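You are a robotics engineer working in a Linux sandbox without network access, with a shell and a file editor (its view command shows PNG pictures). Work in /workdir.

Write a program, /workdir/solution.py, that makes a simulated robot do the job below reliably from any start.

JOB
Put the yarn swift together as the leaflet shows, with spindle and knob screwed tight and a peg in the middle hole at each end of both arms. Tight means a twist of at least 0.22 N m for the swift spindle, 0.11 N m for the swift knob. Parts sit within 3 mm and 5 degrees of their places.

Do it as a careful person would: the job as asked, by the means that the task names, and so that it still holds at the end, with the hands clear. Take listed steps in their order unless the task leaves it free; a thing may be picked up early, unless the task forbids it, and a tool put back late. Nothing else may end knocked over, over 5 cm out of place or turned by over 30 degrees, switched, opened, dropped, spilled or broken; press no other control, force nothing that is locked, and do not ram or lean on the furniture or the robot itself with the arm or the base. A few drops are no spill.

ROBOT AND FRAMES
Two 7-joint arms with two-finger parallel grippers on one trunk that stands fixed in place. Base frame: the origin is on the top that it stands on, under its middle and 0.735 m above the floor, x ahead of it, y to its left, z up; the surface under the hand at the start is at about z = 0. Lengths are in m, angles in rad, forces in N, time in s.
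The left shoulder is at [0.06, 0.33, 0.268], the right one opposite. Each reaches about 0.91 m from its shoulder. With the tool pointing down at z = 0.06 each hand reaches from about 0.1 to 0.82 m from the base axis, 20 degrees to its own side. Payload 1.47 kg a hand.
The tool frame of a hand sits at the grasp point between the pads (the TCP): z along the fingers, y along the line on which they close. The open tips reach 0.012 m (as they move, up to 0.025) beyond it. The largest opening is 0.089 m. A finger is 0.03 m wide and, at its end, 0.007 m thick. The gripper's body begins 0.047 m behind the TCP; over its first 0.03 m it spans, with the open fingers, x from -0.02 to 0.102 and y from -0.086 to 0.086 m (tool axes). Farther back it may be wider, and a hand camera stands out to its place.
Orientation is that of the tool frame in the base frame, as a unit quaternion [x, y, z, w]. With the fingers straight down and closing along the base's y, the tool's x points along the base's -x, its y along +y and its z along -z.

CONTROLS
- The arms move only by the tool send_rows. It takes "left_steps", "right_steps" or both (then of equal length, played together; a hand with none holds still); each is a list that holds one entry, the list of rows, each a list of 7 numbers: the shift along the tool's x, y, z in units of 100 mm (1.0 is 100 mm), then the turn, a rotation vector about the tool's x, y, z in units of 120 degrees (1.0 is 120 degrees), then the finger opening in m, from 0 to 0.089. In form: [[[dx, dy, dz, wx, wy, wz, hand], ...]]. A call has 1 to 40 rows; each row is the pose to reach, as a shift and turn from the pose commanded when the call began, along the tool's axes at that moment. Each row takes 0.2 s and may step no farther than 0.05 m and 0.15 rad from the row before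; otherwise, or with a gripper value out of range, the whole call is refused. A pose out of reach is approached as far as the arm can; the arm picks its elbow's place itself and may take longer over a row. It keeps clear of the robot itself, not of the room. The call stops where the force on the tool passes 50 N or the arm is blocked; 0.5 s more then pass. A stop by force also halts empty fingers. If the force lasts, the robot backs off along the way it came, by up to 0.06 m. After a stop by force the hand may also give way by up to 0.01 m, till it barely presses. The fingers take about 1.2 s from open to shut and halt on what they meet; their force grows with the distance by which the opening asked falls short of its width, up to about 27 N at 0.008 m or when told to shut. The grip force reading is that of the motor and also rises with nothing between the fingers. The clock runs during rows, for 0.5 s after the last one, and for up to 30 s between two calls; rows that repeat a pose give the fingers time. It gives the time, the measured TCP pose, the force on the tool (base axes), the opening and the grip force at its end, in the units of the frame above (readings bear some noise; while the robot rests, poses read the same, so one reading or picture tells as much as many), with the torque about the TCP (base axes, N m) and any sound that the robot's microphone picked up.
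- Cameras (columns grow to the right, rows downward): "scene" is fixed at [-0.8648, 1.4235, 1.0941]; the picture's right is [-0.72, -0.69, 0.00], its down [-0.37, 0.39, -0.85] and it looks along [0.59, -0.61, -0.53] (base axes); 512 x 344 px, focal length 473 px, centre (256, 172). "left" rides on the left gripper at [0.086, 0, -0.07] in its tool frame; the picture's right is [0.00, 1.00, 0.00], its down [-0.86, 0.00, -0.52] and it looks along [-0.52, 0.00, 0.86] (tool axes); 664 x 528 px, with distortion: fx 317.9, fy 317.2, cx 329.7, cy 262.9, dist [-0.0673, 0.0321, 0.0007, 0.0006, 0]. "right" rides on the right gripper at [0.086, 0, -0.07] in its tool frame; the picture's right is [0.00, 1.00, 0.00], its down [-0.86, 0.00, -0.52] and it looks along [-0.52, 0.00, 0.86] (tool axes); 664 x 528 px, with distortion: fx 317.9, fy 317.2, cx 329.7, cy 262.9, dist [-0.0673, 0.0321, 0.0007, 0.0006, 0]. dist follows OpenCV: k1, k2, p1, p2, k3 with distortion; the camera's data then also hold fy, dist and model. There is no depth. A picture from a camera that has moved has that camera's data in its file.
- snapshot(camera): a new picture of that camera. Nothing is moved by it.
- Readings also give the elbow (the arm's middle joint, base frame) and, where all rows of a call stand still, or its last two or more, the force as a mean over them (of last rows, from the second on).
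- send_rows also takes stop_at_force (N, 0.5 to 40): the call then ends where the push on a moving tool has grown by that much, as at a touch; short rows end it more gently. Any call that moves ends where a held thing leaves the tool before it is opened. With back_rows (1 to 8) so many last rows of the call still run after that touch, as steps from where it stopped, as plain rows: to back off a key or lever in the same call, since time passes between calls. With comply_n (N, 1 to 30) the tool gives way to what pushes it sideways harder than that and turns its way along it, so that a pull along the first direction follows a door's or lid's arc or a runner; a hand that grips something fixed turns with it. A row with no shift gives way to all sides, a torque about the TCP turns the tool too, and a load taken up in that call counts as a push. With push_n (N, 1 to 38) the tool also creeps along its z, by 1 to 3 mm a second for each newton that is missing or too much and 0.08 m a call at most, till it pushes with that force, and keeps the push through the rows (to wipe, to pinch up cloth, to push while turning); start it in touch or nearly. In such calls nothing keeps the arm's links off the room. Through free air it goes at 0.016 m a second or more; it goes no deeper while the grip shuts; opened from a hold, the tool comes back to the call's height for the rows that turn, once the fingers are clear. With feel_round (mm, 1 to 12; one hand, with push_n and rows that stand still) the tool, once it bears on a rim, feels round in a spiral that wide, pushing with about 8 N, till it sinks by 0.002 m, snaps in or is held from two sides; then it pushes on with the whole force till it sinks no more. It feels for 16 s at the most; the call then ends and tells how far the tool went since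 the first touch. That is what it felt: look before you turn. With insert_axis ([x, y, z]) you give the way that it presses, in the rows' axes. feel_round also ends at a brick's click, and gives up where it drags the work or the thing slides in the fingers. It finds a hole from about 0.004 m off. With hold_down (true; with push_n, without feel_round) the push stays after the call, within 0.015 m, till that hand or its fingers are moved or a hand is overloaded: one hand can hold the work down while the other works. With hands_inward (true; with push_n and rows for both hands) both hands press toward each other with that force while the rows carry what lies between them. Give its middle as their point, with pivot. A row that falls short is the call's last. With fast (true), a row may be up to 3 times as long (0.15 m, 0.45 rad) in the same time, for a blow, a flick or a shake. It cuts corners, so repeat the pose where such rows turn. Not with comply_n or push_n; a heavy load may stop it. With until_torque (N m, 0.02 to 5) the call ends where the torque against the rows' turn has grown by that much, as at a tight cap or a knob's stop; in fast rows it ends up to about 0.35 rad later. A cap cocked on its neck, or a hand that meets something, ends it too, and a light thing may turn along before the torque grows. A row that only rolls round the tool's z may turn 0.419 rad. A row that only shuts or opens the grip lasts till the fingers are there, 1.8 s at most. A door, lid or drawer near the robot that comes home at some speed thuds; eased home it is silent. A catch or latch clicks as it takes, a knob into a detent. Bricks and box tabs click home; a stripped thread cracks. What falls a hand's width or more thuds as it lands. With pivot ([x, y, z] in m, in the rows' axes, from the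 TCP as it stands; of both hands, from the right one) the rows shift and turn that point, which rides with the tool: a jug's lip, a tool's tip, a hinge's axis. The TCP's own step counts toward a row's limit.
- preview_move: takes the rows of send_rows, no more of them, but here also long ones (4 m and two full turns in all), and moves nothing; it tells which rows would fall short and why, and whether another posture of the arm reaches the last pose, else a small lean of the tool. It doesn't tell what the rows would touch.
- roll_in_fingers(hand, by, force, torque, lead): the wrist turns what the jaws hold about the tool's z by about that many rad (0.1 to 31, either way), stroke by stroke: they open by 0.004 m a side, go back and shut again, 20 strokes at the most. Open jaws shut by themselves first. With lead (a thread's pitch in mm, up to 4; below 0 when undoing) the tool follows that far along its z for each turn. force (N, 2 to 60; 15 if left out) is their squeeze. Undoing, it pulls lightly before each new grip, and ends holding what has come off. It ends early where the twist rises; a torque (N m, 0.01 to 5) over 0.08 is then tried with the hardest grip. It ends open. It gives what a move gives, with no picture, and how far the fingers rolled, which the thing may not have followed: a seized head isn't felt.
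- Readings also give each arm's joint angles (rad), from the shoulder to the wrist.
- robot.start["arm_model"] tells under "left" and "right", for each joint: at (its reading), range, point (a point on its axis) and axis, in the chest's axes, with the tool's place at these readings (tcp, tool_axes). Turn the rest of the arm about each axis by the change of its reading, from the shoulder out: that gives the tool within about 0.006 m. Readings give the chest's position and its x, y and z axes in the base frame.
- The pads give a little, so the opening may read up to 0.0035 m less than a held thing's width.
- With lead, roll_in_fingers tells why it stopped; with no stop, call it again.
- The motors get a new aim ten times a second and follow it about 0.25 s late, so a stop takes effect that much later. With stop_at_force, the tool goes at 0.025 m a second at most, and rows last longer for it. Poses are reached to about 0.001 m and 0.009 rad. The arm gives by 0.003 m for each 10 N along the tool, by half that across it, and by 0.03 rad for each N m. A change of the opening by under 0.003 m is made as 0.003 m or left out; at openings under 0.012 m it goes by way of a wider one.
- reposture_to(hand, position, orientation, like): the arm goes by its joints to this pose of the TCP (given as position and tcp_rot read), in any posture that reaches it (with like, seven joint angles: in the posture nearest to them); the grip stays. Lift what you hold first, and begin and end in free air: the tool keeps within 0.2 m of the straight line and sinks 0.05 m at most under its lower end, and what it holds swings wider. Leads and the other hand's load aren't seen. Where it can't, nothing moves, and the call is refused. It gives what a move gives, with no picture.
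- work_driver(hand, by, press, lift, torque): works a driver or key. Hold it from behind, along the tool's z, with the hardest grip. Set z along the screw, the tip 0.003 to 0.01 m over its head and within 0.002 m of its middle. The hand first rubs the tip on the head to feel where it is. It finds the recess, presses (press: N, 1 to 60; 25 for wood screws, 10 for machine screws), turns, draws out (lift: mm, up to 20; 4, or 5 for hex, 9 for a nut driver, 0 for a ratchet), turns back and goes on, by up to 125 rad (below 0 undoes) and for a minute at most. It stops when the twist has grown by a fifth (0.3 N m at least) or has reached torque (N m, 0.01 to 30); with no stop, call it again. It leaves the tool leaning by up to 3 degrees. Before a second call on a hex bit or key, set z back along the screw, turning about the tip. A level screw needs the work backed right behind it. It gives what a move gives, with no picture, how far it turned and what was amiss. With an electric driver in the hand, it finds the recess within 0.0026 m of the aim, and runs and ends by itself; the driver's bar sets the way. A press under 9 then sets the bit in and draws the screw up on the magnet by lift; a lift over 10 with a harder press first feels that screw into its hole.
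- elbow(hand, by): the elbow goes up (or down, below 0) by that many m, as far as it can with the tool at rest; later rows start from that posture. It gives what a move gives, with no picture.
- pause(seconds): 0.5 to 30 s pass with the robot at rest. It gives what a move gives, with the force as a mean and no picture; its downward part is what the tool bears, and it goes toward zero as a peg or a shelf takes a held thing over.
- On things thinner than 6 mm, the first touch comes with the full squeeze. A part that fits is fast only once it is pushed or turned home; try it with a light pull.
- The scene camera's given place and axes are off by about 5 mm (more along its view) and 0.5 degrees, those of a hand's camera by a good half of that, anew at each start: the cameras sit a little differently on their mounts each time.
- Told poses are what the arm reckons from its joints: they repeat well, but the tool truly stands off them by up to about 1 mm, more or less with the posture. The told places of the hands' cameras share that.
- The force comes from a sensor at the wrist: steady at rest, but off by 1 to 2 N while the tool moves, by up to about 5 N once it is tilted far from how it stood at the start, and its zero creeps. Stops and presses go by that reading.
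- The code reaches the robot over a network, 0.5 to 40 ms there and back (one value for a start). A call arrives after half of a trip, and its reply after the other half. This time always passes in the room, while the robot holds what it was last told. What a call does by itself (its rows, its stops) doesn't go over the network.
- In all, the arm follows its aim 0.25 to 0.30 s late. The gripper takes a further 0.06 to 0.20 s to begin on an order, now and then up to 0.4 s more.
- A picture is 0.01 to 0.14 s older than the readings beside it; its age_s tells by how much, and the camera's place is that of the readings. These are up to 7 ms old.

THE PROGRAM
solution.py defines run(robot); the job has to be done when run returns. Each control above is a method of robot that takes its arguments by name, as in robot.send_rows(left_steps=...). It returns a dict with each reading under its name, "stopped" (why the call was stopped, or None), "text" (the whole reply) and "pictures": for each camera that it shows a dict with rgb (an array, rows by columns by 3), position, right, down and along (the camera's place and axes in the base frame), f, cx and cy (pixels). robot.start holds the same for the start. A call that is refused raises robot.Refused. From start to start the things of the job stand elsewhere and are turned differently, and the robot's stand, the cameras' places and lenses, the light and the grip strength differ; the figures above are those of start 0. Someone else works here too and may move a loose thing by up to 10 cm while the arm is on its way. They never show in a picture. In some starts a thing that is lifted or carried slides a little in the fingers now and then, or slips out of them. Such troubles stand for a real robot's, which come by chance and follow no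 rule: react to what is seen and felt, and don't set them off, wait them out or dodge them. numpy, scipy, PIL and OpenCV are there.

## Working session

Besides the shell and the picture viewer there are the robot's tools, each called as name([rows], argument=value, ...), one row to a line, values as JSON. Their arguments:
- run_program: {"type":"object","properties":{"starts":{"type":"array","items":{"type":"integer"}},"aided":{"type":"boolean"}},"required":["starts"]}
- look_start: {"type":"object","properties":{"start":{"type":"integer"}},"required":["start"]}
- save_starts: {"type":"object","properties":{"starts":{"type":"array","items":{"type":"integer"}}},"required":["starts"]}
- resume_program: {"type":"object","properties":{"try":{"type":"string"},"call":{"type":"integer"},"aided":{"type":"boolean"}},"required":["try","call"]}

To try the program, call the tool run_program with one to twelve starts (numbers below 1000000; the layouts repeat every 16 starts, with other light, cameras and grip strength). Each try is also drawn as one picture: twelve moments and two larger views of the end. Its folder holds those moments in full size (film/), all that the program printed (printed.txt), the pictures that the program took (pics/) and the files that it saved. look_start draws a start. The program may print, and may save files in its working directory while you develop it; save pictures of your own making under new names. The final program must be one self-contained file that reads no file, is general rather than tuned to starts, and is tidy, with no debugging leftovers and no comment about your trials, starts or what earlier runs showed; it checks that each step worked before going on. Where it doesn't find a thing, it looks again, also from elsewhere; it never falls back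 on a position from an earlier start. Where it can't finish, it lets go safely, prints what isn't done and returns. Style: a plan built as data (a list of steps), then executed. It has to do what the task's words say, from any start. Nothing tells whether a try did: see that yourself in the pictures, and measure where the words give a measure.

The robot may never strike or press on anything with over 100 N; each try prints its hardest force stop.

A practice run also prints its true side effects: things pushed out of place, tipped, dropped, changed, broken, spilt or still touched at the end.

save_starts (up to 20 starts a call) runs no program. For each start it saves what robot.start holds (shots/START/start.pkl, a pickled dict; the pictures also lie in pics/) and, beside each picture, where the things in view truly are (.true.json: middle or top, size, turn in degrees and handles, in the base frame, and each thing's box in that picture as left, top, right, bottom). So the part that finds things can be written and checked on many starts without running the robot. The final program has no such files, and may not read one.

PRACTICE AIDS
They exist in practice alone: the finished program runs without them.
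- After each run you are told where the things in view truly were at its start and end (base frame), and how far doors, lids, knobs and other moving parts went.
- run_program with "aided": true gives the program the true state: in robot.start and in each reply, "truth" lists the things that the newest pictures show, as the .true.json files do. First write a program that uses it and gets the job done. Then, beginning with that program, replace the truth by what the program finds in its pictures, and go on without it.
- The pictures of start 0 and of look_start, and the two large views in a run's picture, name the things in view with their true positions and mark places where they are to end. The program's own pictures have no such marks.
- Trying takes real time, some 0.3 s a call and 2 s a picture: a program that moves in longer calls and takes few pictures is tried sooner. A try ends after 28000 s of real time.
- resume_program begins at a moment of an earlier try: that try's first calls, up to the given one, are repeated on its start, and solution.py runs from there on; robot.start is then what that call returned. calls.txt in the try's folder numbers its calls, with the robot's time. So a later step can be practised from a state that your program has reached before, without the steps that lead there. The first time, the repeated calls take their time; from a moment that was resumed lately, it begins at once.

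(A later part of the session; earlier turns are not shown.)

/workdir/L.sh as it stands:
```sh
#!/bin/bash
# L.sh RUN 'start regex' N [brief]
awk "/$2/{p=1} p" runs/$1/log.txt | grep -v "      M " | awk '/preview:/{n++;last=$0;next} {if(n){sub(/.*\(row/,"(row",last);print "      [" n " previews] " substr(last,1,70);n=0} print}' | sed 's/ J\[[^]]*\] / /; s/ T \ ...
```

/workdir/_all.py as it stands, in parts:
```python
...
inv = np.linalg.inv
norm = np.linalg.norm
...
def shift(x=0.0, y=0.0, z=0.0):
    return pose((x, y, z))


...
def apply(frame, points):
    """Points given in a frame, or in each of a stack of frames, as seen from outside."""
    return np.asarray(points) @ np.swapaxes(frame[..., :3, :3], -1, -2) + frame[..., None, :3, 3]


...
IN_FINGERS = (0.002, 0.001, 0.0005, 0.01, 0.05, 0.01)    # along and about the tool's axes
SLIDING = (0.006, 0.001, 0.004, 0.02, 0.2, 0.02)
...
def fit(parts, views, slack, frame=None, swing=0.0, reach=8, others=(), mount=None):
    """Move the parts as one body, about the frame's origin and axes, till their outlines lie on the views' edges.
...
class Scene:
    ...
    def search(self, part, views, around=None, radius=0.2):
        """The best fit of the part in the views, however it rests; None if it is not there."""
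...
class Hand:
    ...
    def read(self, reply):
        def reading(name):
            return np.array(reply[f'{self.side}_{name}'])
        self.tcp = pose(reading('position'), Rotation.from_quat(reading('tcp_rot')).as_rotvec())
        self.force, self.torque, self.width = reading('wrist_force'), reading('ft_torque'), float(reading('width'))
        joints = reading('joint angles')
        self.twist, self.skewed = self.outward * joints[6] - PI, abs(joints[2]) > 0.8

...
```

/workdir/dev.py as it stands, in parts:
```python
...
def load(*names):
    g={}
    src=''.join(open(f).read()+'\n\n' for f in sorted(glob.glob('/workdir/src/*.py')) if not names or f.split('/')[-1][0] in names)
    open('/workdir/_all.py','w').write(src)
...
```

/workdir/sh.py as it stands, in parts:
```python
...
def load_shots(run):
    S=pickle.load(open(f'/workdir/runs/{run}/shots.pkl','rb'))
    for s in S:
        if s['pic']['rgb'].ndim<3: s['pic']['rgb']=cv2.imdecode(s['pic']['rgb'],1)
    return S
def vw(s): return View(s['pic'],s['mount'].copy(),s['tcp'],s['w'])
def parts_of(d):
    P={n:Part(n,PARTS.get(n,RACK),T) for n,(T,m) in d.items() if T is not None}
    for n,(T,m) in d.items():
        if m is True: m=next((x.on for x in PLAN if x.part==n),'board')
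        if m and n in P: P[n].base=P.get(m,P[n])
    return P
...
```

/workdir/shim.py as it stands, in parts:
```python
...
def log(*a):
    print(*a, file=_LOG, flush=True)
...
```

View /workdir/pics/a.png

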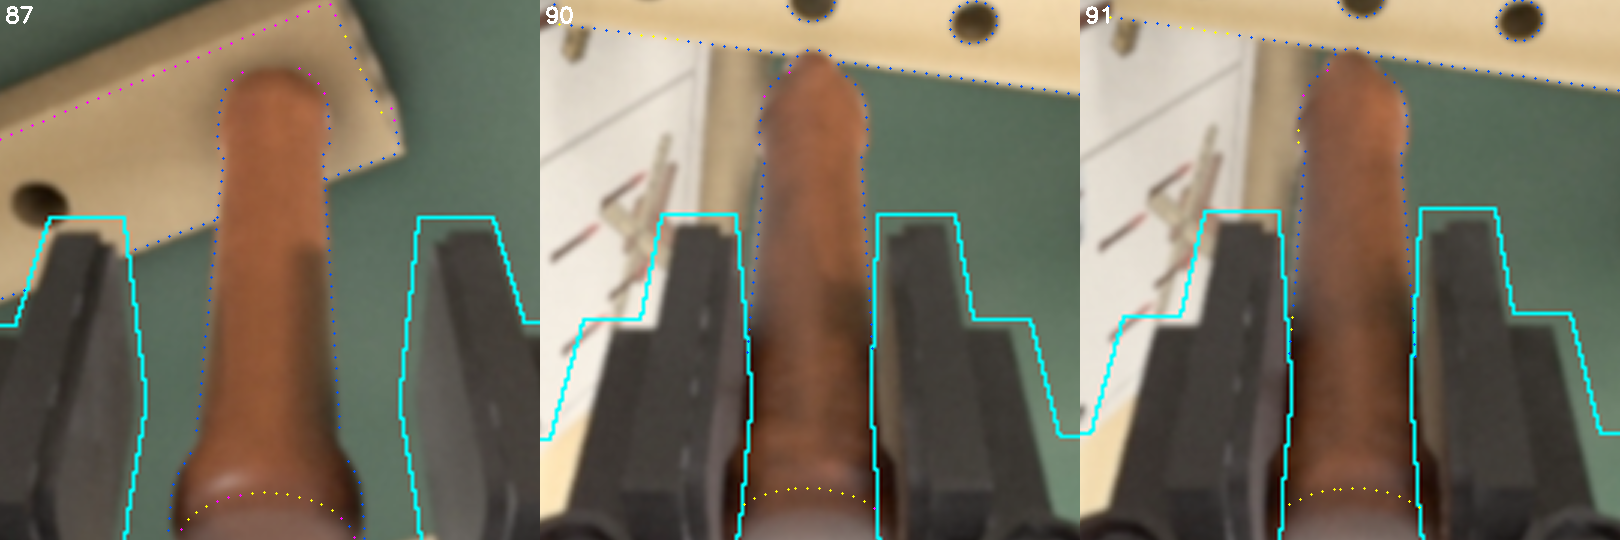

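```bash
cd /workdir && grep -E "#(57[4-9]|58[0-7]) " runs/042_start67/log.txt | cut -c7-260; python - <<'EOF'
from sh import *
S=load_shots('042_start67')
for i in (89,90,91,92,93):
    print(i,[(x['name'][-5:],x['centre'],x['yaw'],x['tilt']) for x in S[i]['truth'] if 'peg' in x['name'] or 'arm' in x['name']])
EOF
python sh.py 042_start67 91 92 93
```

```text
#574 1102s send r n9  [487.2 -53.3 170.1] w19.1 F [1.2 0.7 2.6] T [0.   0.15 0.01] J[-1.4, -0.8, 1.6, 1.9, 0.9, 1.3, 1.4] 
#575 1105s send r n12  [487.5 -53.2 169.6] w19.1 F [-1.2 -0.2  0.4] T [0.03 0.35 0.03] J[-1.4, -0.8, 1.6, 1.9, 0.9, 1.3, 1.4] 
#576 1108s send r n15  [488.3 -53.3 169. ] w19.1 F [-1.4  0.4 -0.8] T [-0.04  0.32  0.01] J[-1.4, -0.8, 1.7, 1.9, 0.9, 1.3, 1.4] 
#577 1109s send r n2  [488.2 -53.4 169.1] w19.1 F [-0.8  0.5 -0.5] T [-0.05  0.2   0.01] J[-1.4, -0.8, 1.6, 1.9, 0.9, 1.3, 1.4] 
#578 1112s send r n12 {'stop_at_force': 3} [487.6 -53.2 158.3] w19.1 F [ 0.7  0.5 -0.3] T [-0.01  0.13  0.01] J[-1.4, -0.8, 1.7, 1.9, 0.9, 1.3, 1.4] 
#579 1113s send r n2  [487.6 -53.1 158.4] w19.1 F [ 0.8  0.4 -0.7] T [0.01 0.15 0.01] J[-1.4, -0.8, 1.7, 1.9, 0.9, 1.3, 1.4] 
#580 1114s send r n1  [487.6 -53.1 158.4] w32.9 F [ 0.4  0.4 -0.1] T [0.   0.08 0.01] J[-1.4, -0.8, 1.7, 1.9, 0.9, 1.3, 1.4] 
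#581 1116s send r n5  [487.6 -53.4 208.3] w32.9 F [ 1.   0.6 -0.3] T [-0.01  0.18  0.01] J[-1.4, -0.8, 1.6, 1.9, 0.8, 1.4, 1.4] 
#582 1117s send l n1  [197.  -54.9 160. ] w32.9 F [-0.4 -0.5 -0.5] T [ 0.06 -0.1   0.04] J[0.9, -0.3, 0.4, 2.7, 0.4, 0.3, -0.3] heard: thud
#583 1119s send l n5  [197.  -54.  209.4] w32.9 F [-0.4 -0.5 -0.4] T [ 0.07 -0.09  0.03] J[0.9, -0.5, 0.4, 2.7, 0.4, 0.5, -0.3] 
#584 shot 92 right
#585 1139s send l n22  [373.6 550.7 257.5] w32.9 F [-0.2 -0.2  0.3] T [ 0.06 -0.06  0.  ] J[-0.3, -0.4, -0.3, 2.4, -0.1, 1.0, 0.1] heard: thud
#586 1142s send l n12  [132.3 744.3 330.1] w32.9 F [-0.4  0.   0.2] T [ 0.04 -0.09  0.01] J[-0.7, -0.3, -0.6, 2.0, -0.2, 1.4, 0.1] 
#587 1145s send r n15  [555.3 -89.  260.5] w32.9 F [ 0.5  0.5 -0.2] T [0.   0.09 0.01] J[-1.7, -0.6, 1.9, 1.6, 0.5, 1.4, 0.0] 
89 [('t arm', [0.34, -0.05, 0.072], -89.0, 0), ('t arm', [0.34, -0.05, 0.072], -179.0, 180), ('t peg', [0.342, -0.195, 0.115], -91.0, 0), ('t peg', [0.338, 0.095, 0.115], -87.0, 0), ('t peg', [0.195, -0.052, 0.115], 12.0, 0), ('t peg', [0.485, -0.049, 0.163], -146.0, 1)]
90 [('t arm', [0.34, -0.05, 0.072], -89.0, 0), ('t arm', [0.34, -0.05, 0.072], -179.0, 180), ('t peg', [0.342, -0.195, 0.115], -91.0, 0), ('t peg', [0.338, 0.095, 0.115], -87.0, 0), ('t peg', [0.195, -0.052, 0.115], 12.0, 0), ('t peg', [0.485, -0.049, 0.163], -146.0, 1)]
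91 [('t arm', [0.34, -0.05, 0.072], -89.0, 0), ('t arm', [0.34, -0.05, 0.072], -179.0, 180), ('t peg', [0.342, -0.195, 0.115], -90.0, 0), ('t peg', [0.337, 0.095, 0.115], -87.0, 0), ('t peg', [0.195, -0.052, 0.116], 12.0, 0), ('t peg', [0.487, -0.051, 0.167], -146.0, 1)]
92 [('t arm', [0.348, -0.045, 0.072], -76.0, 1), ('t arm', [0.348, -0.045, 0.072], -164.0, 179), ('t peg', [0.143, -0.306, 0.01], 161.0, 90), ('t peg', [0.165, 0.076, 0.014], -69.0, 83), ('t peg', [0.211, -0.086, 0.116], 5.0, 5), ('t peg', [0.466, 0.005, 0.018], -110.0, 89)]
93 [('t arm', [0.353, -0.044, 0.072], -36.0, 0), ('t arm', [0.354, -0.044, 0.072], -125.0, 180), ('t peg', [0.142, -0.306, 0.01], 161.0, 90), ('t peg', [0.165, 0.077, 0.014], -69.0, 83), ('t peg', [0.353, -0.27, 0.019], 48.0, 90), ('t peg', [0.466, 0.005, 0.018], -110.0, 89)]
```

View /workdir/pics/a.png

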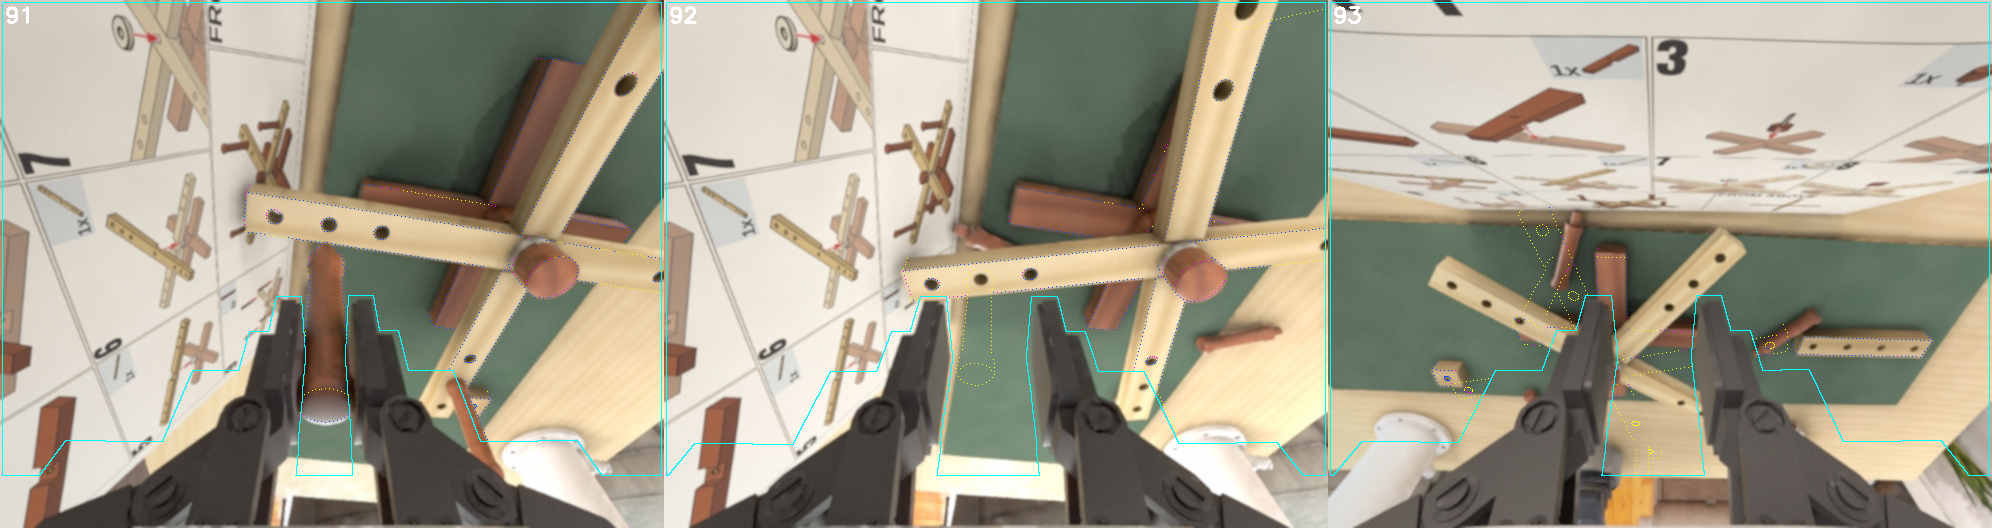

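```bash
cd /workdir && ./L.sh 042_start76 '^=== put peg 4' 62 | sed 's/(.lower foot.*//' 
```

```text
=== put peg 4
    first_in_reach to the peg 4: R [0.31, -0.43, 0.1, -3.14, 0.0, 0.0] c0.50 0.038  0.0s
 #498 1012s send r n22  [ 341.7 -457.8  152.6] w32.5 F [1.6 0.9 0.3] 
 #499 1013s send r n1  [ 340.5 -456.8  152.7] w32.5 F [1.6 1.  0.7] 
 #500 1014s send r n1  [ 340.8 -457.4  152.6] w37.7 F [1.5 0.9 0.3] 
 #501 shot 93 right
    locate ('peg 4', 'q0.95', '(341.5 -458.6 27.0 y-3.6 t0.0)', 'err [ 1.5 -0.6 -0.5] true [0.34, -0.458, 0.062] y-90 t0') 0.2s
    first_in_reach to the peg 4: R [0.31, -0.43, 0.1, -3.14, 0.0, 0.0] c0.01 0.038  0.0s
 #503 1016s send r n3  [ 341.6 -457.9  152.7] w37.7 F [1.5 0.9 0.6] 
 #504 1019s send r n13 {'saf': 5} [ 340.8 -458.3  102.9] w37.7 F [1.8 1.  0.7] 
 #505 shot 94 right
 #506 1021s send r n1  [ 340.8 -458.2  102.9] w19.2 F [1.8 1.2 0.6] 
    close_on ('peg 4', 'sh0.98', '(340.8 -458.4 26.6 y-3.8 t0.1)', 'err [-0.1 -0.4 -0.9] true [0.341, -0.458, 0.062] y-90 t0', 'grip', '(-0.2 0.0 76.3 y-20.5 t179.7)') 0.1s
 #507 1023s send r n7  [ 341.6 -458.6  122.7] w19.2 F [1.2 1.  0.4] 
    first_in_reach to the place of the peg 4: R [0.46, 0.39, 0.16, -4.98, -0.0, 0.0] c0.25   0.0s
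 #509 1027s send r n17  [ 486.7 -156.4  202.1] w19.2 F [1.5 0.9 0.2] 
    first_in_reach to hold the peg 3: L [0.49, -1.29, 0.16, -3.27, -0.03, -0.25] c0.75 0.038  0.0s
 #511 1032s send l n22  [458.  123.3 244.1] w32.8 F [-0.9 -0.6 -0.9] 
 #512 1035s send l n14  [ 197.  -143.4  208.1] w32.8 F [-1.2 -0.2 -0.9] 
 #513 1036s send l n1  [ 197.  -143.4  208.1] w37.7 F [-1.1 -0.3 -0.8] 
 #514 shot 95 left
    sight_swift ('sh0.78', [
 #515 1040s send l n3  [ 197.6 -144.5  208.4] w37.7 F [-1.1 -0.7 -1.2] 
 #516 1043s send l n13 {'saf': 5} [ 197.6 -144.5  157.4] w37.7 F [-0.9 -0.6 -0.9] 
 #517 shot 96 left
 #518 1044s send l n1  [ 197.6 -144.6  157.5] w19.2 F [-0.8 -0.7 -0.8] 
    close_on ('peg 3', 'sh0.92', '(197.0 -143.3 81.0 y-2.7 t0.2)', 'err [ 0.9 -0.4  0.5] true [0.196, -0.143, 0.115] y9 t1', 'grip', '(-20.3 -0.0 73.8 y-78.9 t165.5)') 0.1s
    hold_peg ('left', array([-0.8, -0.7, -0.8])) 2.8s
 #519 shot 97 right
    sight_load ('sh0.80 q0.80', 'grip', '(-1.0 0.3 76.3 y-20.5 t179.1)', 'err [ 0.7 -0.2 -0.7] true [0.486, -0.156, 0.161] y-149 t0') 0.1s
    sight_swift ('sh0.82', [
 #520 1047s send r n5  [ 485.8 -157.5  177.7] w19.2 F [1.5 0.9 0.4] 
 #521 1052s send r n23 {'saf': 3} [ 486.4 -157.3  155.8] w19.2 F [0.8 1.  3.4] 
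 #522 1053s send r n2  [ 486.4 -157.5  156.4] w19.2 F [1.  0.6 2.3] 
    feel_in (True, 'over floor -1.3', 'free', array([1.5, 0.9, 0.2])) 0.0s
    enter_peg (True, 'over floor -1.3', 'free', array([1.5, 0.9, 0.2])) 0.0s
 #523 1054s send r n1  [ 486.3 -157.4  155.4] w32.8 F [1.5 1.  0.3] 
 #524 1056s send r n5  [ 485.9 -157.   205.7] w32.8 F [1.5 1.  0.5] 
 #525 1057s send l n1  [ 197.5 -144.6  157.8] w32.5 F [-0.9 -0.4 -1. ] 
 #526 1058s send l n5  [ 197.2 -144.5  207.7] w32.5 F [-1.  -0.5 -1. ] 
 #527 shot 98 right
    sight_swift ('sh0.84', [
    in_place ('peg 4', True, 'sh0.89', 'd0.6', '(486.8 -157.4 81.4 y-2.7 t0.7)', 'err [ 0.8 -0.8  0.9] true [0.486, -0.157, 0.115] y-149 t0') 0.1s
=== STEP 19 call 527
=== square_arms 
 #528 1064s send r n22  [ 133.  -744.9  331.1] w32.8 F [1.5 1.  0.6] 
 #529 1065s send r n3  [ 131.5 -743.8  329.8] w32.8 F [1.5 0.9 0.7] 
 #530 1068s send l n12  [ 341.7 -150.1  173. ] w32.5 F [-1.2 -0.5 -0.9] 
 #531 1070s send l n1  [ 341.7 -150.1  173. ] w47.6 F [-1.3 -0.6 -0.8] 
 #532 shot 99 left
    sight_swift ('sh0.75', [
 #533 1073s send l n3  [ 341.7 -150.   173. ] w47.6 F [-0.8 -0.5 -1. ] 
 #534 1076s send l n13 {'saf': 5} [ 342.  -149.9  122.4] w47.6 F [-0.9  0.  -0.8] 
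 #535 1081s send l n22 {'saf': 3} [ 341.8 -150.2  104.7] w47.6 F [-1.  -0.4  0. ] stopped in row 21 (left hand): TOUCH
 #536 1082s send l n2 {'push_n': 8} [ 342.2 -150.9  104.2] w48.4 F [-3.8  4.4 10.1] 
 #537 1085s send l n12  [ 342.2 -150.5  148.5] w47.6 F [-0.7 -0.2 -0.8] 
 #538 shot 100 left
    sight_swift ('sh0.74', [
=== STEP 20 call 538
=== inspect 
 #539 1094s send l n22  [397.7 488.4 192. ] w47.6 F [-0.6 -0.2 -0.7] 
 #540 1098s send l n14  [130.2 745.1 328.5] w47.6 F [-0.8 -0.5 -0.9] 
```

```bash
cd /workdir && grep -nE "thud|crack|^=== [a-z]" runs/042_start76/log.txt | cut -c1-60 | tail -16; python - <<'EOF'
from sh import *
S=load_shots('042_start76')
for i in list(range(60,104)):
    T=S[i]['truth'] or []
    print(i,S[i]['call'],[(x['name'][-4:],[round(c*1000) for c in x['centre']],int(x['yaw']),x['tilt']) for x in T if ('peg' in x['name'] and i>97) or ('arm' in x['name'] and x['tilt']<90) or 'lower swift foot' in x['name']])
EOF
```

```text
352:=== put upper ring
408:=== put knob
474:=== screw knob
530:=== centre knob
554:=== tighten knob
577:=== square_arms 
587:=== put peg 1
649:=== put peg 2
703:=== put peg 3
771:=== put peg 4
827:=== square_arms 
854:=== inspect 
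991:      #645 1398s send r n1  [371.7 -26.1 140.2] w29.6 F 
1010:=== inspect 
1085:=== inspect 
1154:=== inspect 
60 398 [(' arm', [341, -150, 72], 87, 0), ('foot', [341, -150, 20], -90, 0)]
61 402 [(' arm', [341, -150, 72], 87, 0), ('foot', [341, -150, 20], -90, 0)]
62 408 [(' arm', [341, -150, 72], 87, 0), ('foot', [341, -150, 20], -90, 0)]
63 410 [(' arm', [341, -150, 72], 87, 0), ('foot', [341, -150, 20], -90, 0)]
64 411 [(' arm', [341, -150, 72], 87, 0), ('foot', [341, -150, 20], -90, 0)]
65 413 [(' arm', [341, -150, 72], 87, 0), ('foot', [341, -150, 20], -90, 0)]
66 415 [(' arm', [341, -150, 72], 87, 0), ('foot', [341, -150, 20], -90, 0)]
67 417 [(' arm', [341, -150, 72], 87, 0), ('foot', [341, -150, 20], -90, 0)]
68 419 [(' arm', [341, -150, 72], 87, 0), ('foot', [341, -150, 20], -90, 0)]
69 421 [(' arm', [341, -150, 72], 87, 0), ('foot', [341, -150, 20], -90, 0)]
70 423 [(' arm', [341, -150, 72], 87, 0), ('foot', [341, -150, 20], -90, 0)]
71 425 [(' arm', [341, -150, 72], 87, 1), ('foot', [341, -150, 20], -90, 0)]
72 428 [(' arm', [341, -150, 72], 87, 0), ('foot', [341, -150, 20], -90, 0)]
73 433 [(' arm', [341, -150, 72], 87, 0), ('foot', [341, -150, 20], -90, 0)]
74 437 [(' arm', [341, -150, 72], 87, 0), ('foot', [341, -150, 20], -90, 0)]
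75 446 [(' arm', [341, -150, 72], 87, 0), ('foot', [341, -150, 20], -90, 0)]
76 449 [(' arm', [341, -150, 72], 87, 0), ('foot', [341, -150, 20], -90, 0)]
77 451 [(' arm', [341, -150, 72], 87, 0), ('foot', [341, -150, 20], -90, 0)]
78 459 [(' arm', [341, -150, 72], 87, 0), ('foot', [341, -150, 20], -90, 0)]
79 465 [(' arm', [341, -150, 72], 87, 0), ('foot', [341, -150, 20], -90, 0)]
80 469 [(' arm', [341, -150, 72], 87, 0), ('foot', [341, -150, 20], -90, 0)]
81 474 [(' arm', [341, -150, 72], 87, 0), ('foot', [341, -150, 20], -90, 0)]
82 476 [(' arm', [341, -150, 72], 87, 0), ('foot', [341, -150, 20], -90, 0)]
83 477 [(' arm', [341, -150, 72], 87, 0), ('foot', [341, -150, 20], -90, 0)]
84 479 [(' arm', [341, -150, 72], 87, 0), ('foot', [341, -150, 20], -90, 0)]
85 481 [(' arm', [341, -150, 72], 87, 0), ('foot', [341, -150, 20], -90, 0)]
86 483 [(' arm', [341, -150, 72], 87, 0), ('foot', [341, -150, 20], -90, 0)]
87 485 [(' arm', [341, -150, 72], 87, 0), ('foot', [341, -150, 20], -90, 0)]
88 487 [(' arm', [341, -150, 72], 87, 0), ('foot', [341, -150, 20], -90, 0)]
89 489 [(' arm', [341, -150, 72], 87, 0), ('foot', [341, -150, 20], -90, 0)]
90 491 [(' arm', [341, -150, 72], 87, 0), ('foot', [341, -150, 20], -90, 0)]
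91 493 [(' arm', [341, -150, 72], 87, 0), ('foot', [341, -150, 20], -90, 0)]
92 496 [(' arm', [341, -150, 72], 87, 0), ('foot', [341, -150, 20], -90, 0)]
93 501 [(' arm', [341, -150, 72], 87, 0), ('foot', [341, -150, 20], -90, 0)]
94 505 [(' arm', [341, -150, 72], 87, 0), ('foot', [341, -150, 20], -90, 0)]
95 514 [(' arm', [341, -150, 72], 87, 0), ('foot', [341, -150, 20], -90, 0)]
96 517 [(' arm', [341, -150, 72], 87, 0), ('foot', [341, -150, 20], -90, 0)]
97 519 [(' arm', [341, -150, 72], 87, 0), ('foot', [341, -150, 20], -90, 0)]
98 527 [(' arm', [341, -150, 72], 87, 0), (' peg', [196, -143, 115], 9, 0), (' peg', [486, -157, 115], -149, 0), (' peg', [334, -295, 115], -60, 0), (' peg', [348, -5, 115], -47, 0), ('foot', [341, -150, 20], -90, 0)]
99 532 [(' arm', [341, -150, 72], 87, 0), (' peg', [196, -143, 115], 9, 0), (' peg', [486, -157, 115], -149, 0), (' peg', [334, -295, 115], -60, 0), (' peg', [348, -5, 115], -47, 0), ('foot', [341, -150, 20], -90, 0)]
100 538 [(' arm', [341, -151, 72], 89, 0), (' peg', [196, -147, 115], 10, 0), (' peg', [487, -154, 115], -147, 0), (' peg', [338, -296, 115], -59, 0), (' peg', [345, -5, 115], -46, 0), ('foot', [341, -150, 20], -90, 0)]
101 543 [(' arm', [341, -151, 72], 89, 0), (' peg', [196, -147, 115], 10, 0), (' peg', [487, -154, 115], -147, 0), (' peg', [338, -296, 115], -59, 0), (' peg', [345, -5, 115], -46, 0), ('foot', [341, -150, 20], -90, 0)]
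102 545 [(' arm', [341, -151, 72], 89, 0), (' peg', [196, -147, 115], 10, 0), (' peg', [487, -154, 115], -147, 0), (' peg', [338, -296, 115], -59, 0), (' peg', [345, -5, 115], -46, 0), ('foot', [341, -150, 20], -90, 0)]
103 547 [(' arm', [341, -151, 72], 89, 0), (' peg', [196, -147, 115], 10, 0), (' peg', [487, -154, 115], -147, 0), (' peg', [338, -296, 115], -59, 0), (' peg', [345, -5, 115], -46, 0), ('foot', [341, -150, 20], -90, 0)]
```

```bash
cd /workdir && W=215 ./L.sh 042_start76 '^=== inspect' 100 b | sed "s/(.lower foot.*//; s/first_in_reach/FIR/" | grep -v "shot\|sight_swift" | head -50; grep -n "shot 10[1-9]" runs/042_start76/log.txt | head -9; python sh.py 042_start76 101:90:peg_1 102:90:peg_1
```

```text
=== inspect 
    in_place ('peg 1', False, 'sh1.00', 'd4.4', '(345.7 -5.3 81.4 y-93.2 t0.1)', 'err [ 0.6 -0.4  0.9] true [0.345, -0.005, 0.115] y-46 t0') 0.1s
    in_place ('peg 2', False, 'sh0.98', 'd4.0', '(337.8 -295.3 81.4 y-93.3 t0.2)', 'err [-0.1  0.6  0.9] true [0.338, -0.296, 0.115] y-59 t0') 0.1s
    in_place ('peg 3', False, 'sh0.97', 'd4.2', '(196.4 -145.7 81.4 y-3.3 t0.2)', 'err [0.5 1.3 0.9] true [0.196, -0.147, 0.115] y10 t0') 0.1s
    in_place ('peg 4', False, 'sh0.97', 'd4.0', '(487.1 -154.9 81.4 y-3.4 t0.8)', 'err [-0.2 -0.5  0.9] true [0.487, -0.154, 0.115] y-147 t0') 0.1s
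    search ('peg 1', ('q0.66', '(329.7 -3.2 27.0 y-0.2 t0.0)', 'err [-15.3   1.8 -53.5] true [0.345, -0.005, 0.115] y-46 t0')) 16.9s
    search ('peg 2', ('q0.96', '(361.9 -132.4 18.9 y89.6 t90.0)', 'err [ -74.6 -145.6    0.9] true [0.471, 0.013, 0.018] y-119 t88')) 18.6s
    search ('peg 3', ('q1.00', '(267.2 46.9 18.8 y-167.5 t90.0)', 'err [-0.3  1.2 -0.2] true [0.275, 0.012, 0.019] y12 t90')) 17.6s
    search ('peg 4', ('q0.97', '(503.2 -2.7 18.9 y63.2 t90.0)', 'err [ 1.5 -0.1  0.9] true [0.471, 0.013, 0.018] y-119 t88')) 14.8s
    FIR to the peg 1: R [0.42, 0.89, 0.11, -1.05, 0.65, 0.37] c1.46 0.038  0.1s
    search ('peg 1', ('q0.65', '(236.4 -131.4 18.9 y-90.8 t90.0)', 'err [ 76.9 -43.9   1.9] true [0.194, -0.088, 0.017] y87 t87')) 7.1s
    locate ('peg 1', 'q0.65', '(236.4 -131.4 18.9 y-90.8 t90.0)', 'err [ 76.9 -43.9   1.9] true [0.194, -0.088, 0.017] y87 t87') 8.6s
  ! FIR no hand has a free way to the peg 1
    FIR to the peg 1: R [0.53, 0.72, 0.04, -1.19, 0.0, 0.0] c5.86 0.038 INDIRECT 0.0s
    locate ('peg 1', 'q0.97', '(503.3 -3.0 15.9 y169.2 t88.3)', 'err [ 1.6 -0.3 -1.1] true [0.471, 0.013, 0.018] y-119 t88') 0.2s
    FIR to the peg 1: R [0.53, 0.72, 0.04, -1.19, 0.0, 0.0] c5.44 0.038 INDIRECT 0.0s
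    close_on ('peg 1', 'sh0.81', '(503.4 -3.2 16.1 y169.7 t88.4)', 'err [ 1.7 -0.6 -0.9] true [0.471, 0.013, 0.018] y-119 t88', 'grip', '(-49.9 0.0 18.8 y-20.4 t91.7)') 0.1s
    FIR to set the peg 1 down: R [0.52, 0.73, 0.04, -1.99, -0.03, 0.01] c0.25   0.5s
    locate ('peg 1', 'q0.97', '(465.4 -28.2 18.8 y-162.4 t90.0)', 'err [-0.  -0.3 -0.2] true [0.455, 0.005, 0.019] y-163 t90') 0.1s
    set_down  0.7s
    FIR to the peg 1: R [0.53, 0.74, 0.04, -2.0, -0.23, 0.1] c1.14 0.038  0.0s
    locate ('peg 1', 'q0.95', '(465.6 -28.6 18.8 y-162.4 t90.0)', 'err [ 0.2 -0.7 -0.2] true [0.455, 0.005, 0.019] y-163 t90') 0.1s
    FIR to the peg 1: R [0.53, 0.74, 0.04, -2.0, -0.23, 0.1] c0.87 0.038  0.0s
    close_on ('peg 1', 'sh0.79', '(465.2 -28.8 18.9 y-162.4 t90.0)', 'err [-0.2 -1.9 -0.2] true [0.455, 0.006, 0.019] y-163 t90', 'grip', '(-47.0 0.0 31.5 y-21.0 t104.4)') 0.1s
    FIR to the place of the peg 1: R [0.42, 0.81, 0.13, -1.97, 1.21, -0.52] c0.15   0.0s
    sight_load ('sh0.98 q0.98', 'grip', '(-45.4 -0.2 32.5 y-19.7 t105.4)', 'err [ 0.4 -0.5  0.5] true [0.344, -0.004, 0.162] y158 t1') 0.1s
    sight_load ('sh0.96 q0.96', 'grip', '(-45.4 0.1 32.7 y-19.6 t105.4)', 'err [ 0.5 -0.8  0.4] true [0.366, -0.007, 0.136] y150 t0') 0.1s
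    rock sh0.57 hole z 81.33  tip radial -0.30 tang 0.29 depth -4.56
    rock sh0.88 hole z 82.81  tip radial 0.44 tang 0.79 depth 7.51
    rock sh0.96 hole z 80.51  tip radial 0.54 tang 0.42 depth 7.39
    rock sh0.96 hole z 80.28  tip radial 0.75 tang 0.44 depth 7.39
    steer_in (True, 'over floor 7.5', 'free', array([1.8, 0.9, 0.3])) 1.2s
    enter_peg (True, 'over floor 7.5', 'free', array([1.8, 0.9, 0.3])) 1.2s
    in_place ('peg 1', False, 'sh0.10', 'd0.7', '(367.6 -1.2 81.4 y-100.2 t0.5)', 'err [ 92.7 -13.5  96.9] true [0.275, 0.012, 0.019] y12 t90') 0.1s
    in_place ('peg 1', False, 'sh0.05', 'd1.2', '(367.8 -1.2 81.4 y-100.1 t1.1)', 'err [ 92.8 -13.9  96.9] true [0.275, 0.012, 0.019] y12 t90') 0.1s
  !! the peg 1 is not seen in its place
=== STEP 20r1 call 656
=== inspect 
    FIR to the peg 1: R [0.45, 0.82, 0.16, -3.14, 0.0, 0.0] c0.50 0.038  0.0s
    search ('peg 1', ('q1.00', '(391.5 159.7 18.9 y-7.0 t90.0)', 'err [ 0.3  0.5 -0.1] true [0.387, 0.125, 0.019] y173 t90')) 9.5s
    locate ('peg 1', 'q1.00', '(391.5 159.7 18.9 y-7.0 t90.0)', 'err [ 0.3  0.5 -0.1] true [0.387, 0.125, 0.019] y173 t90') 10.7s
  ! FIR no hand has a free way to the peg 1
    FIR to the peg 1: R [0.4, 0.99, 0.04, -2.35, -0.18, 0.17] c5.34 0.038 INDIRECT 0.0s
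    locate ('peg 1', 'q1.00', '(267.4 46.2 18.8 y-167.6 t90.0)', 'err [-0.2  0.5 -0.2] true [0.275, 0.012, 0.019] y12 t90') 0.1s
    FIR to the peg 1: R [0.4, 0.99, 0.04, -2.34, -0.18, 0.17] c4.86 0.038 INDIRECT 0.0s
    close_on ('peg 1', 'sh0.96', '(267.2 46.2 19.0 y-167.1 t89.9)', 'err [-0.4  0.5  0.1] true [0.275, 0.012, 0.019] y13 t90', 'grip', '(49.6 0.0 6.8 y-27.8 t75.8)') 0.1s
    FIR to set the peg 1 down: R [0.34, 1.05, 0.04, -2.4, -0.17, 0.18] c0.19   0.5s
859:      #543 shot 101 right
861:      #545 shot 102 right
865:      #547 shot 103 right
867:      #549 shot 104 right
871:      #551 shot 105 right
873:      #553 shot 106 right
877:      #555 shot 107 right
879:      #557 shot 108 right
883:      #559 shot 109 right
```

View /workdir/pics/a.png

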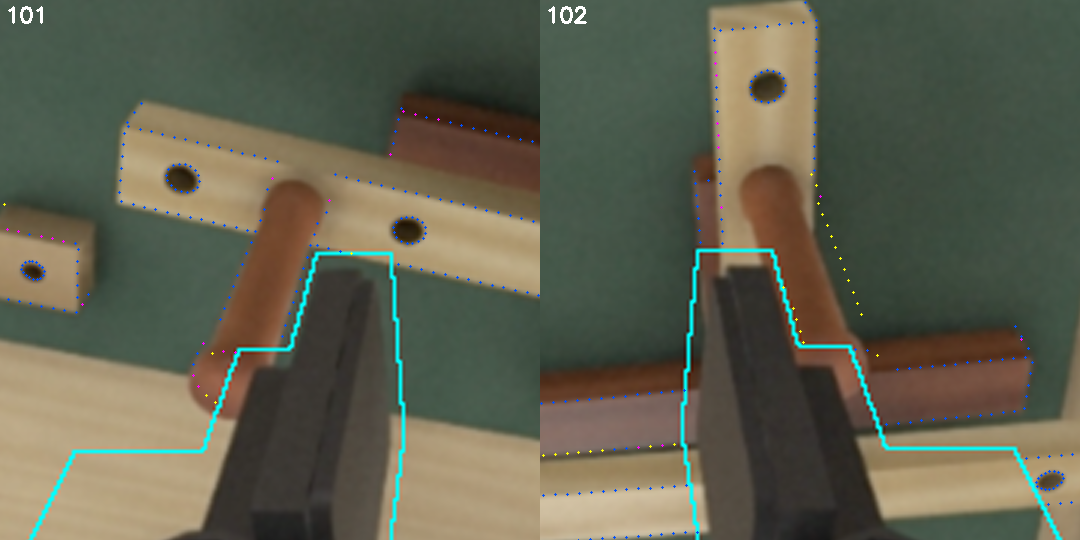

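```bash
cd /workdir && cat st.py; cat dev.py | head -30; cat > t42.py <<'EOF'
# replay of sight_load for pegs
from sh import *
import glob,re
def cases(runs):
  for d in sorted(sum([glob.glob(f'runs/{r}_*') for r in runs],[])):
    run=d[5:];S=pickle.load(open(d+'/shots.pkl','rb'));L=open(d+'/log.txt').read().split('\n')
    for k,l in enumerate(L):
        m=re.search(r'shot (\d+)',l)
        if m and 'sight_load' in L[k+1]:
            i=int(m[1]);s=S[i]
            if s['load'] and s['truth']:
                s['pic']['rgb']=cv2.imdecode(s['pic']['rgb'],1);yield run,i,s
if __name__=='__main__':
  out=[]
  for run,i,s in cases(sys.argv[1:]):
    if 'peg' not in s['load']: continue
    v=vw(s);P=parts_of(s['before']);load=P[s['load']];others=[p for p in P.values() if p is not load];pads=s['tcp']@shift(z=0.015)
    at=lambda slide,slack: fit([load.at(pads@slide@inv(pads)@load.pose)],[v],slack+0.12*np.eye(6)[3],pads,reach=11,others=others)
    mid=lambda T:apply(T,[(0,0,0.0345)])[0]
    t=min([x for x in s['truth'] if 'peg' in x['name']],key=lambda x:norm(x['centre']-mid(load.pose)))
    e=lambda T:((mid(T)-t['centre'])@s['tcp'][:3,:3]*1000).round(1)
    a,b=at(np.eye(4),IN_FINGERS),at(np.eye(4),SLIDING)
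    out.append([a.quality,b.quality,*e(load.pose),*e(a.pose),*e(b.pose)])
    if a.quality<0.75 or b.quality>a.quality+0.08 or norm(e(load.pose))>2.2 or t['tilt']>1: print(run,i,s['load'],'prior',e(load.pose),'t',t['tilt'],'q%.2f'%a.quality,e(a.pose),'q%.2f'%b.quality,e(b.pose))
  out=np.array(out);print(len(out),np.median(out,0).round(2),(1.48*np.median(abs(out-np.median(out,0)),0)).round(2))
EOF
python t42.py 037 042
```

```text
from dev import *
import _all
def job_at(run,k):
    st=pickle.load(open(f'/workdir/runs/{run}/state_{k}.pkl','rb'));n=int(run.split('start')[1])%16
    class R:
        start=pickle.load(open(f'/workdir/shots/{n}/start.pkl','rb'))
    J=Job(R,[Part(n,s) for n,s in PARTS.items()]);J.scene.board=Part('board',BOARD,st['board'])
    for n,(T,m,*_) in st['parts'].items():
        if m is True: m=next((x.on for x in PLAN if x.part==n),'board')
        J.parts[n].pose,J.parts[n].base=T,J.parts.get(m,J.scene.board) if m else None
    for h,d in zip(J.hands,st['hands']): h.__dict__.update(d);h.load=h.load and J.parts[h.load];h.tcp=h.aim;h.twist=h.polar(h.aim)[3]
    return J
import sys,pickle,glob,time
import numpy as np
def load(*names):
    g={}
    src=''.join(open(f).read()+'\n\n' for f in sorted(glob.glob('/workdir/src/*.py')) if not names or f.split('/')[-1][0] in names)
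    open('/workdir/_all.py','w').write(src)
load()
from _all import *
np.set_printoptions(precision=4,suppress=True,linewidth=170)
def ypr(T): return Rotation.from_matrix(T[:3,:3]).as_euler('ZYX',degrees=True)
def view_of(s,mount):
    if 'tcp' in s: T=s['tcp']
    else: T=np.eye(4);T[:3,:3]=s['R'];T[:3,3]=s['p']
    return View(s['pic'],mount,T,s['w'])
def draw(view,parts,scale=1,others=(),gamma=1.0):
    im=(255*(view.image.clip(0,255)/255)**gamma).astype(np.uint8)
    e=(view.free^cv2.erode(view.free,np.ones((3,3),np.uint8))).astype(bool);im[e]=(0,255,255)
    im=cv2.resize(im,None,fx=scale,fy=scale,interpolation=cv2.INTER_CUBIC)
    S=[silhouettes(view,p) for p in parts]
    for k,p in enumerate(parts):
        o=outline(view,p,S[k],[s for j,g in enumerate(S) if j!=k for s in g]+[s for q in others for s in silhouettes(view,q)])
        if o:
            for u in view.project(o[0]): cv2.circle(im,tuple(((u+0.5)*scale-0.5).round().astype(int)),0 if scale<2 else 1,(0,0,255) if p.shape is not BOARD else (255,0,255),-1)
    return im
def crop(view,parts,at,r=60,k=4,**kw):
    u,v=view.project(np.array(at)).round().astype(int);im=draw(view,parts,k,**kw);u=min(max(u,r),664-r);v=min(max(v,r),528-r)
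    return im[(v-r)*k:(v+r)*k,(u-r)*k:(u+r)*k]
def sheet(ims,out='/workdir/pics/a.png',cols=3,scale=1):
    from PIL import Image
    h=max(i.shape[0] for i in ims);w=max(i.shape[1] for i in ims);W=np.zeros((h*((len(ims)+cols-1)//cols),w*cols,3),np.uint8)
037_start36 72 peg 2 prior [0.1 0.8 3. ] t 2 q0.75 [-1.7 -0.5  2.8] q0.90 [-1.1 -0.5  0.1]
037_start41 79 peg 2 prior [-0.9  0.   0.2] t 0 q0.74 [-0.4  0.   0.2] q0.74 [-0.4  0.   0.3]
037_start41 84 peg 3 prior [ 0.1 -0.1  0.3] t 0 q0.70 [ 0.1 -0.4  0.3] q0.71 [-1.2 -0.4  0.9]
037_start45 93 peg 3 prior [-0.3 -1.6  2.1] t 2 q0.78 [-1.1 -0.   2. ] q0.71 [-1.2 -0.1  0.3]
037_start45 94 peg 3 prior [-0.8  0.1  1.3] t 0 q0.68 [-0.7  0.6  1.3] q0.73 [-1.   0.5 -0. ]
037_start50 73 peg 2 prior [0.5 2.  3.4] t 2 q0.73 [-0.5  0.9  3.3] q0.91 [ 1.3  0.9 -0.4]
042_start67 90 peg 4 prior [-0.8  0.3  0.8] t 1 q0.76 [-0.9  0.5  0.8] q0.91 [-1.4  0.5  3.3]
042_start67 91 peg 4 prior [-2.2  0.7  4.9] t 1 q0.86 [-2.8  0.5  4.7] q0.90 [-1.8  0.5  3.8]
042_start75 74 peg 2 prior [ 0.2 -1.3  0.8] t 2 q0.85 [0.3 0.3 0.7] q0.85 [0.8 0.3 0.2]
042_start77 94 peg 3 prior [-0.3  0.3  0.7] t 2 q0.74 [-0.7  0.3  0.6] q0.75 [-0.4  0.3  0.2]
042_start79 98 peg 4 prior [1.1 0.4 0.7] t 0 q0.72 [1.5 0.9 0.9] q0.74 [1.  0.9 1.3]
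042_start80 95 peg 4 prior [ 0.3 -0.8  0.4] t 1 q0.74 [ 0.6 -0.3  0.5] q0.77 [-0.4 -0.3  1.5]
042_start81 76 peg 2 prior [-1.3 -0.1  0. ] t 1 q0.70 [-0.4  0.   0.1] q0.73 [0.1 0.  0.5]
042_start81 81 peg 3 prior [-1.3  0.1  0.4] t 1 q0.72 [-1.7  0.3  0.4] q0.76 [-1.6  0.3  0.3]
134 [ 0.87  0.85 -0.05  0.1   0.5  -0.1   0.1   0.5  -0.4   0.1   0.3 ] [0.11 0.11 0.67 0.44 0.44 0.59 0.44 0.44 0.89 0.44 0.59]
```

```bash
cd /workdir && python - <<'EOF'
import glob,re
from collections import defaultdict
R=defaultdict(list)
for d in sorted(glob.glob('runs/037_*')+glob.glob('runs/042_*')):
    L=open(d+'/log.txt').read().split('\n');part=None
    for k,l in enumerate(L):
        if l.startswith('=== ') and 'STEP' not in l: part=l[4:]
        if 'feel_in (' in l:
            j=k-1;n=0
            while 'sight_' not in L[j]: j-=1
            free=float(re.search(r'array\(\[.*,(.*)\]',l)[1]);fz=lambda s:float(re.search(r' F \[([^\]]*)\]',s)[1].split()[2])-free
            R[re.sub(r' \d','',part)].append('%s%s%s/%.0f/%.0f%s'%('' if 'True' in l else 'FAIL',re.search(r'floor (\S+)\'',l)[1],'T' if 'TOUCH' in L[k-2] else '',fz(L[k-2]),fz(L[k-1]),'(%s:%d)'%(d[-2:],k-j-4) if k-j>4 else ''))
for p,v in R.items(): print(p,' '.join(v))
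EOF
grep -h "steer_in" runs/037_*/log.txt runs/042_*/log.txt | sed "s/.*steer_in (//; s/, 'free.*//; s/, 'over floor//; s/True//" | tr -d "\n'"
```

```text
put upper foot -0.5T/1/2 0.7T/2/0 2.0T/1/-0 1.2T/1/0 1.1T/1/0 0.8T/1/1 1.2T/1/-0 3.1T/0/2(50:5) -0.5T/1/1 0.8T/1/-0 0.9T/1/-0 -0.0T/0/-0 1.1T/1/0 1.1T/1/0 0.2T/-0/-0 0.8T/1/0 0.5T/2/0 0.8T/1/0 0.6T/3/0 -0.0T/1/2 0.8T/1/1 0.2T/1/1 1.3T/2/0 0.4T/1/0
put spindle -0.2T/1/2 -0.1T/1/1 -0.0T/1/1 0.6T/1/1 -0.1T/1/1 0.1T/1/1 0.9T/1/1 2.0T/0/1 -0.1T/1/1(51:3) 0.4T/1/1 0.7T/1/1 0.4T/1/1 0.3T/1/0 0.7T/1/1 1.2T/0/0(76:3) 1.4T/1/1 1.3T/1/1 0.2T/1/1 1.3T/1/1(80:10) FAIL1.5/6/4(81:14) 1.7T/1/1 -0.0T/1/1(82:3) 0.0T/1/0 0.4T/1/1 1.2T/1/1
put lower ring 0.8T/1/1(36:7) -0.4T/0/0(39:7) -0.1T/1/1(41:1) 0.2T/0/0(45:3) -0.0T/1/1(47:1) 0.0T/0/0(48:3) -0.0T/-0/0(49:1) 0.1T/1/0(50:1) -0.1T/0/0(51:1) 0.3T/0/0(53:1) -0.3T/0/0(59:1) 0.3T/1/0(62:1) 0.1T/1/0(67:1) -0.0T/0/0(75:1) -0.2T/1/1(76:3) -0.1T/1/0(77:1) 0.4T/0/0(78:1) 0.1T/1/0(79:1) 0.2T/0/0(80:1) -0.1T/1/1(81:1) 0.1T/1/0(82:1) -0.2T/1/1(83:1) -0.3T/-0/-0(84:1) -0.2T/0/0(85:1)
put lower arm 0.6T/1/-0(36:3) 0.7T/1/0(39:1) 1.0T/1/0(41:1) 0.9T/1/0(45:6) 0.4T/2/0(47:9) 1.0T/1/-0(48:8) 0.3T/2/-1(49:1) 1.1T/1/-0(50:1) 0.4T/2/-0(51:1) 0.4T/2/0(53:3) 1.0T/2/0(59:4) 0.8T/2/0(62:3) 0.7T/2/0(67:3) 0.8T/2/0(75:1) 0.3T/1/0(76:1) 0.8T/1/-0(77:1) 0.6T/2/0(78:7) 0.6T/2/0(79:3) 0.8T/2/0(80:3) 0.3T/2/0(81:1) 0.7T/2/0(82:3) 0.9T/2/0(83:3) 0.1T/1/-0(84:1) 0.5T/2/-0(85:3)
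put upper arm 0.3T/1/-0(36:3) 0.4T/1/0 0.8T/2/-0 FAIL2.3/2/2(45:15) FAIL2.0/2/1(45:16) FAIL1.4/3/3(45:14) 0.7T/2/0 0.4T/1/-0(47:13) 0.4T/2/0(48:6) 0.4T/1/0(49:19) 0.7T/1/0 1.4T/1/-0(51:12) FAIL1.7/2/1(53:18) 2.5T/1/0(53:6) 0.8T/2/0 0.5T/1/-0 0.2T/1/0(67:9) 1.2T/1/0 0.7T/2/0 0.7T/2/0(77:8) 0.8T/1/0 0.6T/1/0(79:10) 0.8T/1/0(80:8) 0.0T/2/0 0.6T/2/-0(82:11) 0.8T/1/0(83:8) 0.9T/2/-0 -0.5T/1/-0(85:21)
put upper ring -0.6T/1/0 -0.1T/1/0(39:3) 1.5T/-0/0(41:14) -0.2T/1/0 1.0T/1/0(48:13) -0.0T/1/1(49:3) -0.1T/1/0 -0.1T/0/0 -0.3T/1/2(59:12) -0.7T/0/0(62:15) -0.3T/1/0 -0.2T/1/1(75:3) 0.1T/1/2(76:9) -0.0T/1/0 0.1T/0/0(78:3) -0.2T/1/0 -0.3T/1/0 -0.1T/1/0 0.0T/1/1 -0.5T/0/-0(83:6) -0.3T/1/1 -0.3T/1/0(85:6)
put knob 0.8T/0/0 1.2T/0/0 1.2T/0/0 1.1T/1/1 1.3T/1/1 1.0T/0/0 1.1T/1/1 1.2T/1/0 1.3T/0/1 1.4T/1/0 0.7T/0/0 1.5T/0/0 1.4T/1/1 1.1T/1/0 1.2T/1/0 1.2T/-0/-0 1.2T/0/0 1.2T/1/-0 1.2T/-0/-0 0.5T/0/1 1.2T/-0/-0 0.8T/0/0
put peg -0.1T/1/1 -1.3/2/3 -1.5/3/2 -1.9/2/3 -1.3/2/1 -1.4/2/2 -1.5T/0/0(45:3) -1.6/3/2 -1.5T/1/1 -0.5T/1/0 -1.6/2/3 -1.3T/1/1 -0.4T/1/1 -1.6/3/2(50:3) -2.0/2/2(51:3) -1.2/3/2 -2.4/1/1(59:9) -1.1T/0/0 -1.6T/1/0 -1.5/2/2(62:4) -1.3T/1/0 FAIL10.1/3/2(67:11) -2.7/0/0(67:5) -2.1/1/1(75:4) -1.3T/0/0 -1.3/3/2 -1.5T/1/0(77:3) -1.5/3/3 -0.9T/1/1 -1.4/2/1 -1.4T/1/1 -2.4/1/1(79:3) -0.8T/1/1 -1.5/3/2 -0.5T/1/1 -1.7T/1/0(81:4) -1.5T/1/1 -1.5/2/2(82:3) -0.9T/1/1 -0.8T/1/1 -1.6/2/2(84:3) -1.5/2/2 -1.5T/1/1 -2.2/2/2(85:3)
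 -1.3 -1.8 -2.4 -2.0 -1.9 -2.1 -2.6 -2.7 -1.6 -1.3 -1.9 -1.9 -2.3 -2.0 -1.9 -1.4 -2.1 -2.6 -1.6 -2.4 -1.5 -1.5 -2.5 -1.9 -2.2 -2.4 7.5 -2.2 -1.8 -1.7 -1.9 -2.3 -2.2 -1.2 -1.4 -2.5 -1.7 -1.8 -1.0 -2.0 -1.3 -1.5 -2.4 -2.0 -2.0
```

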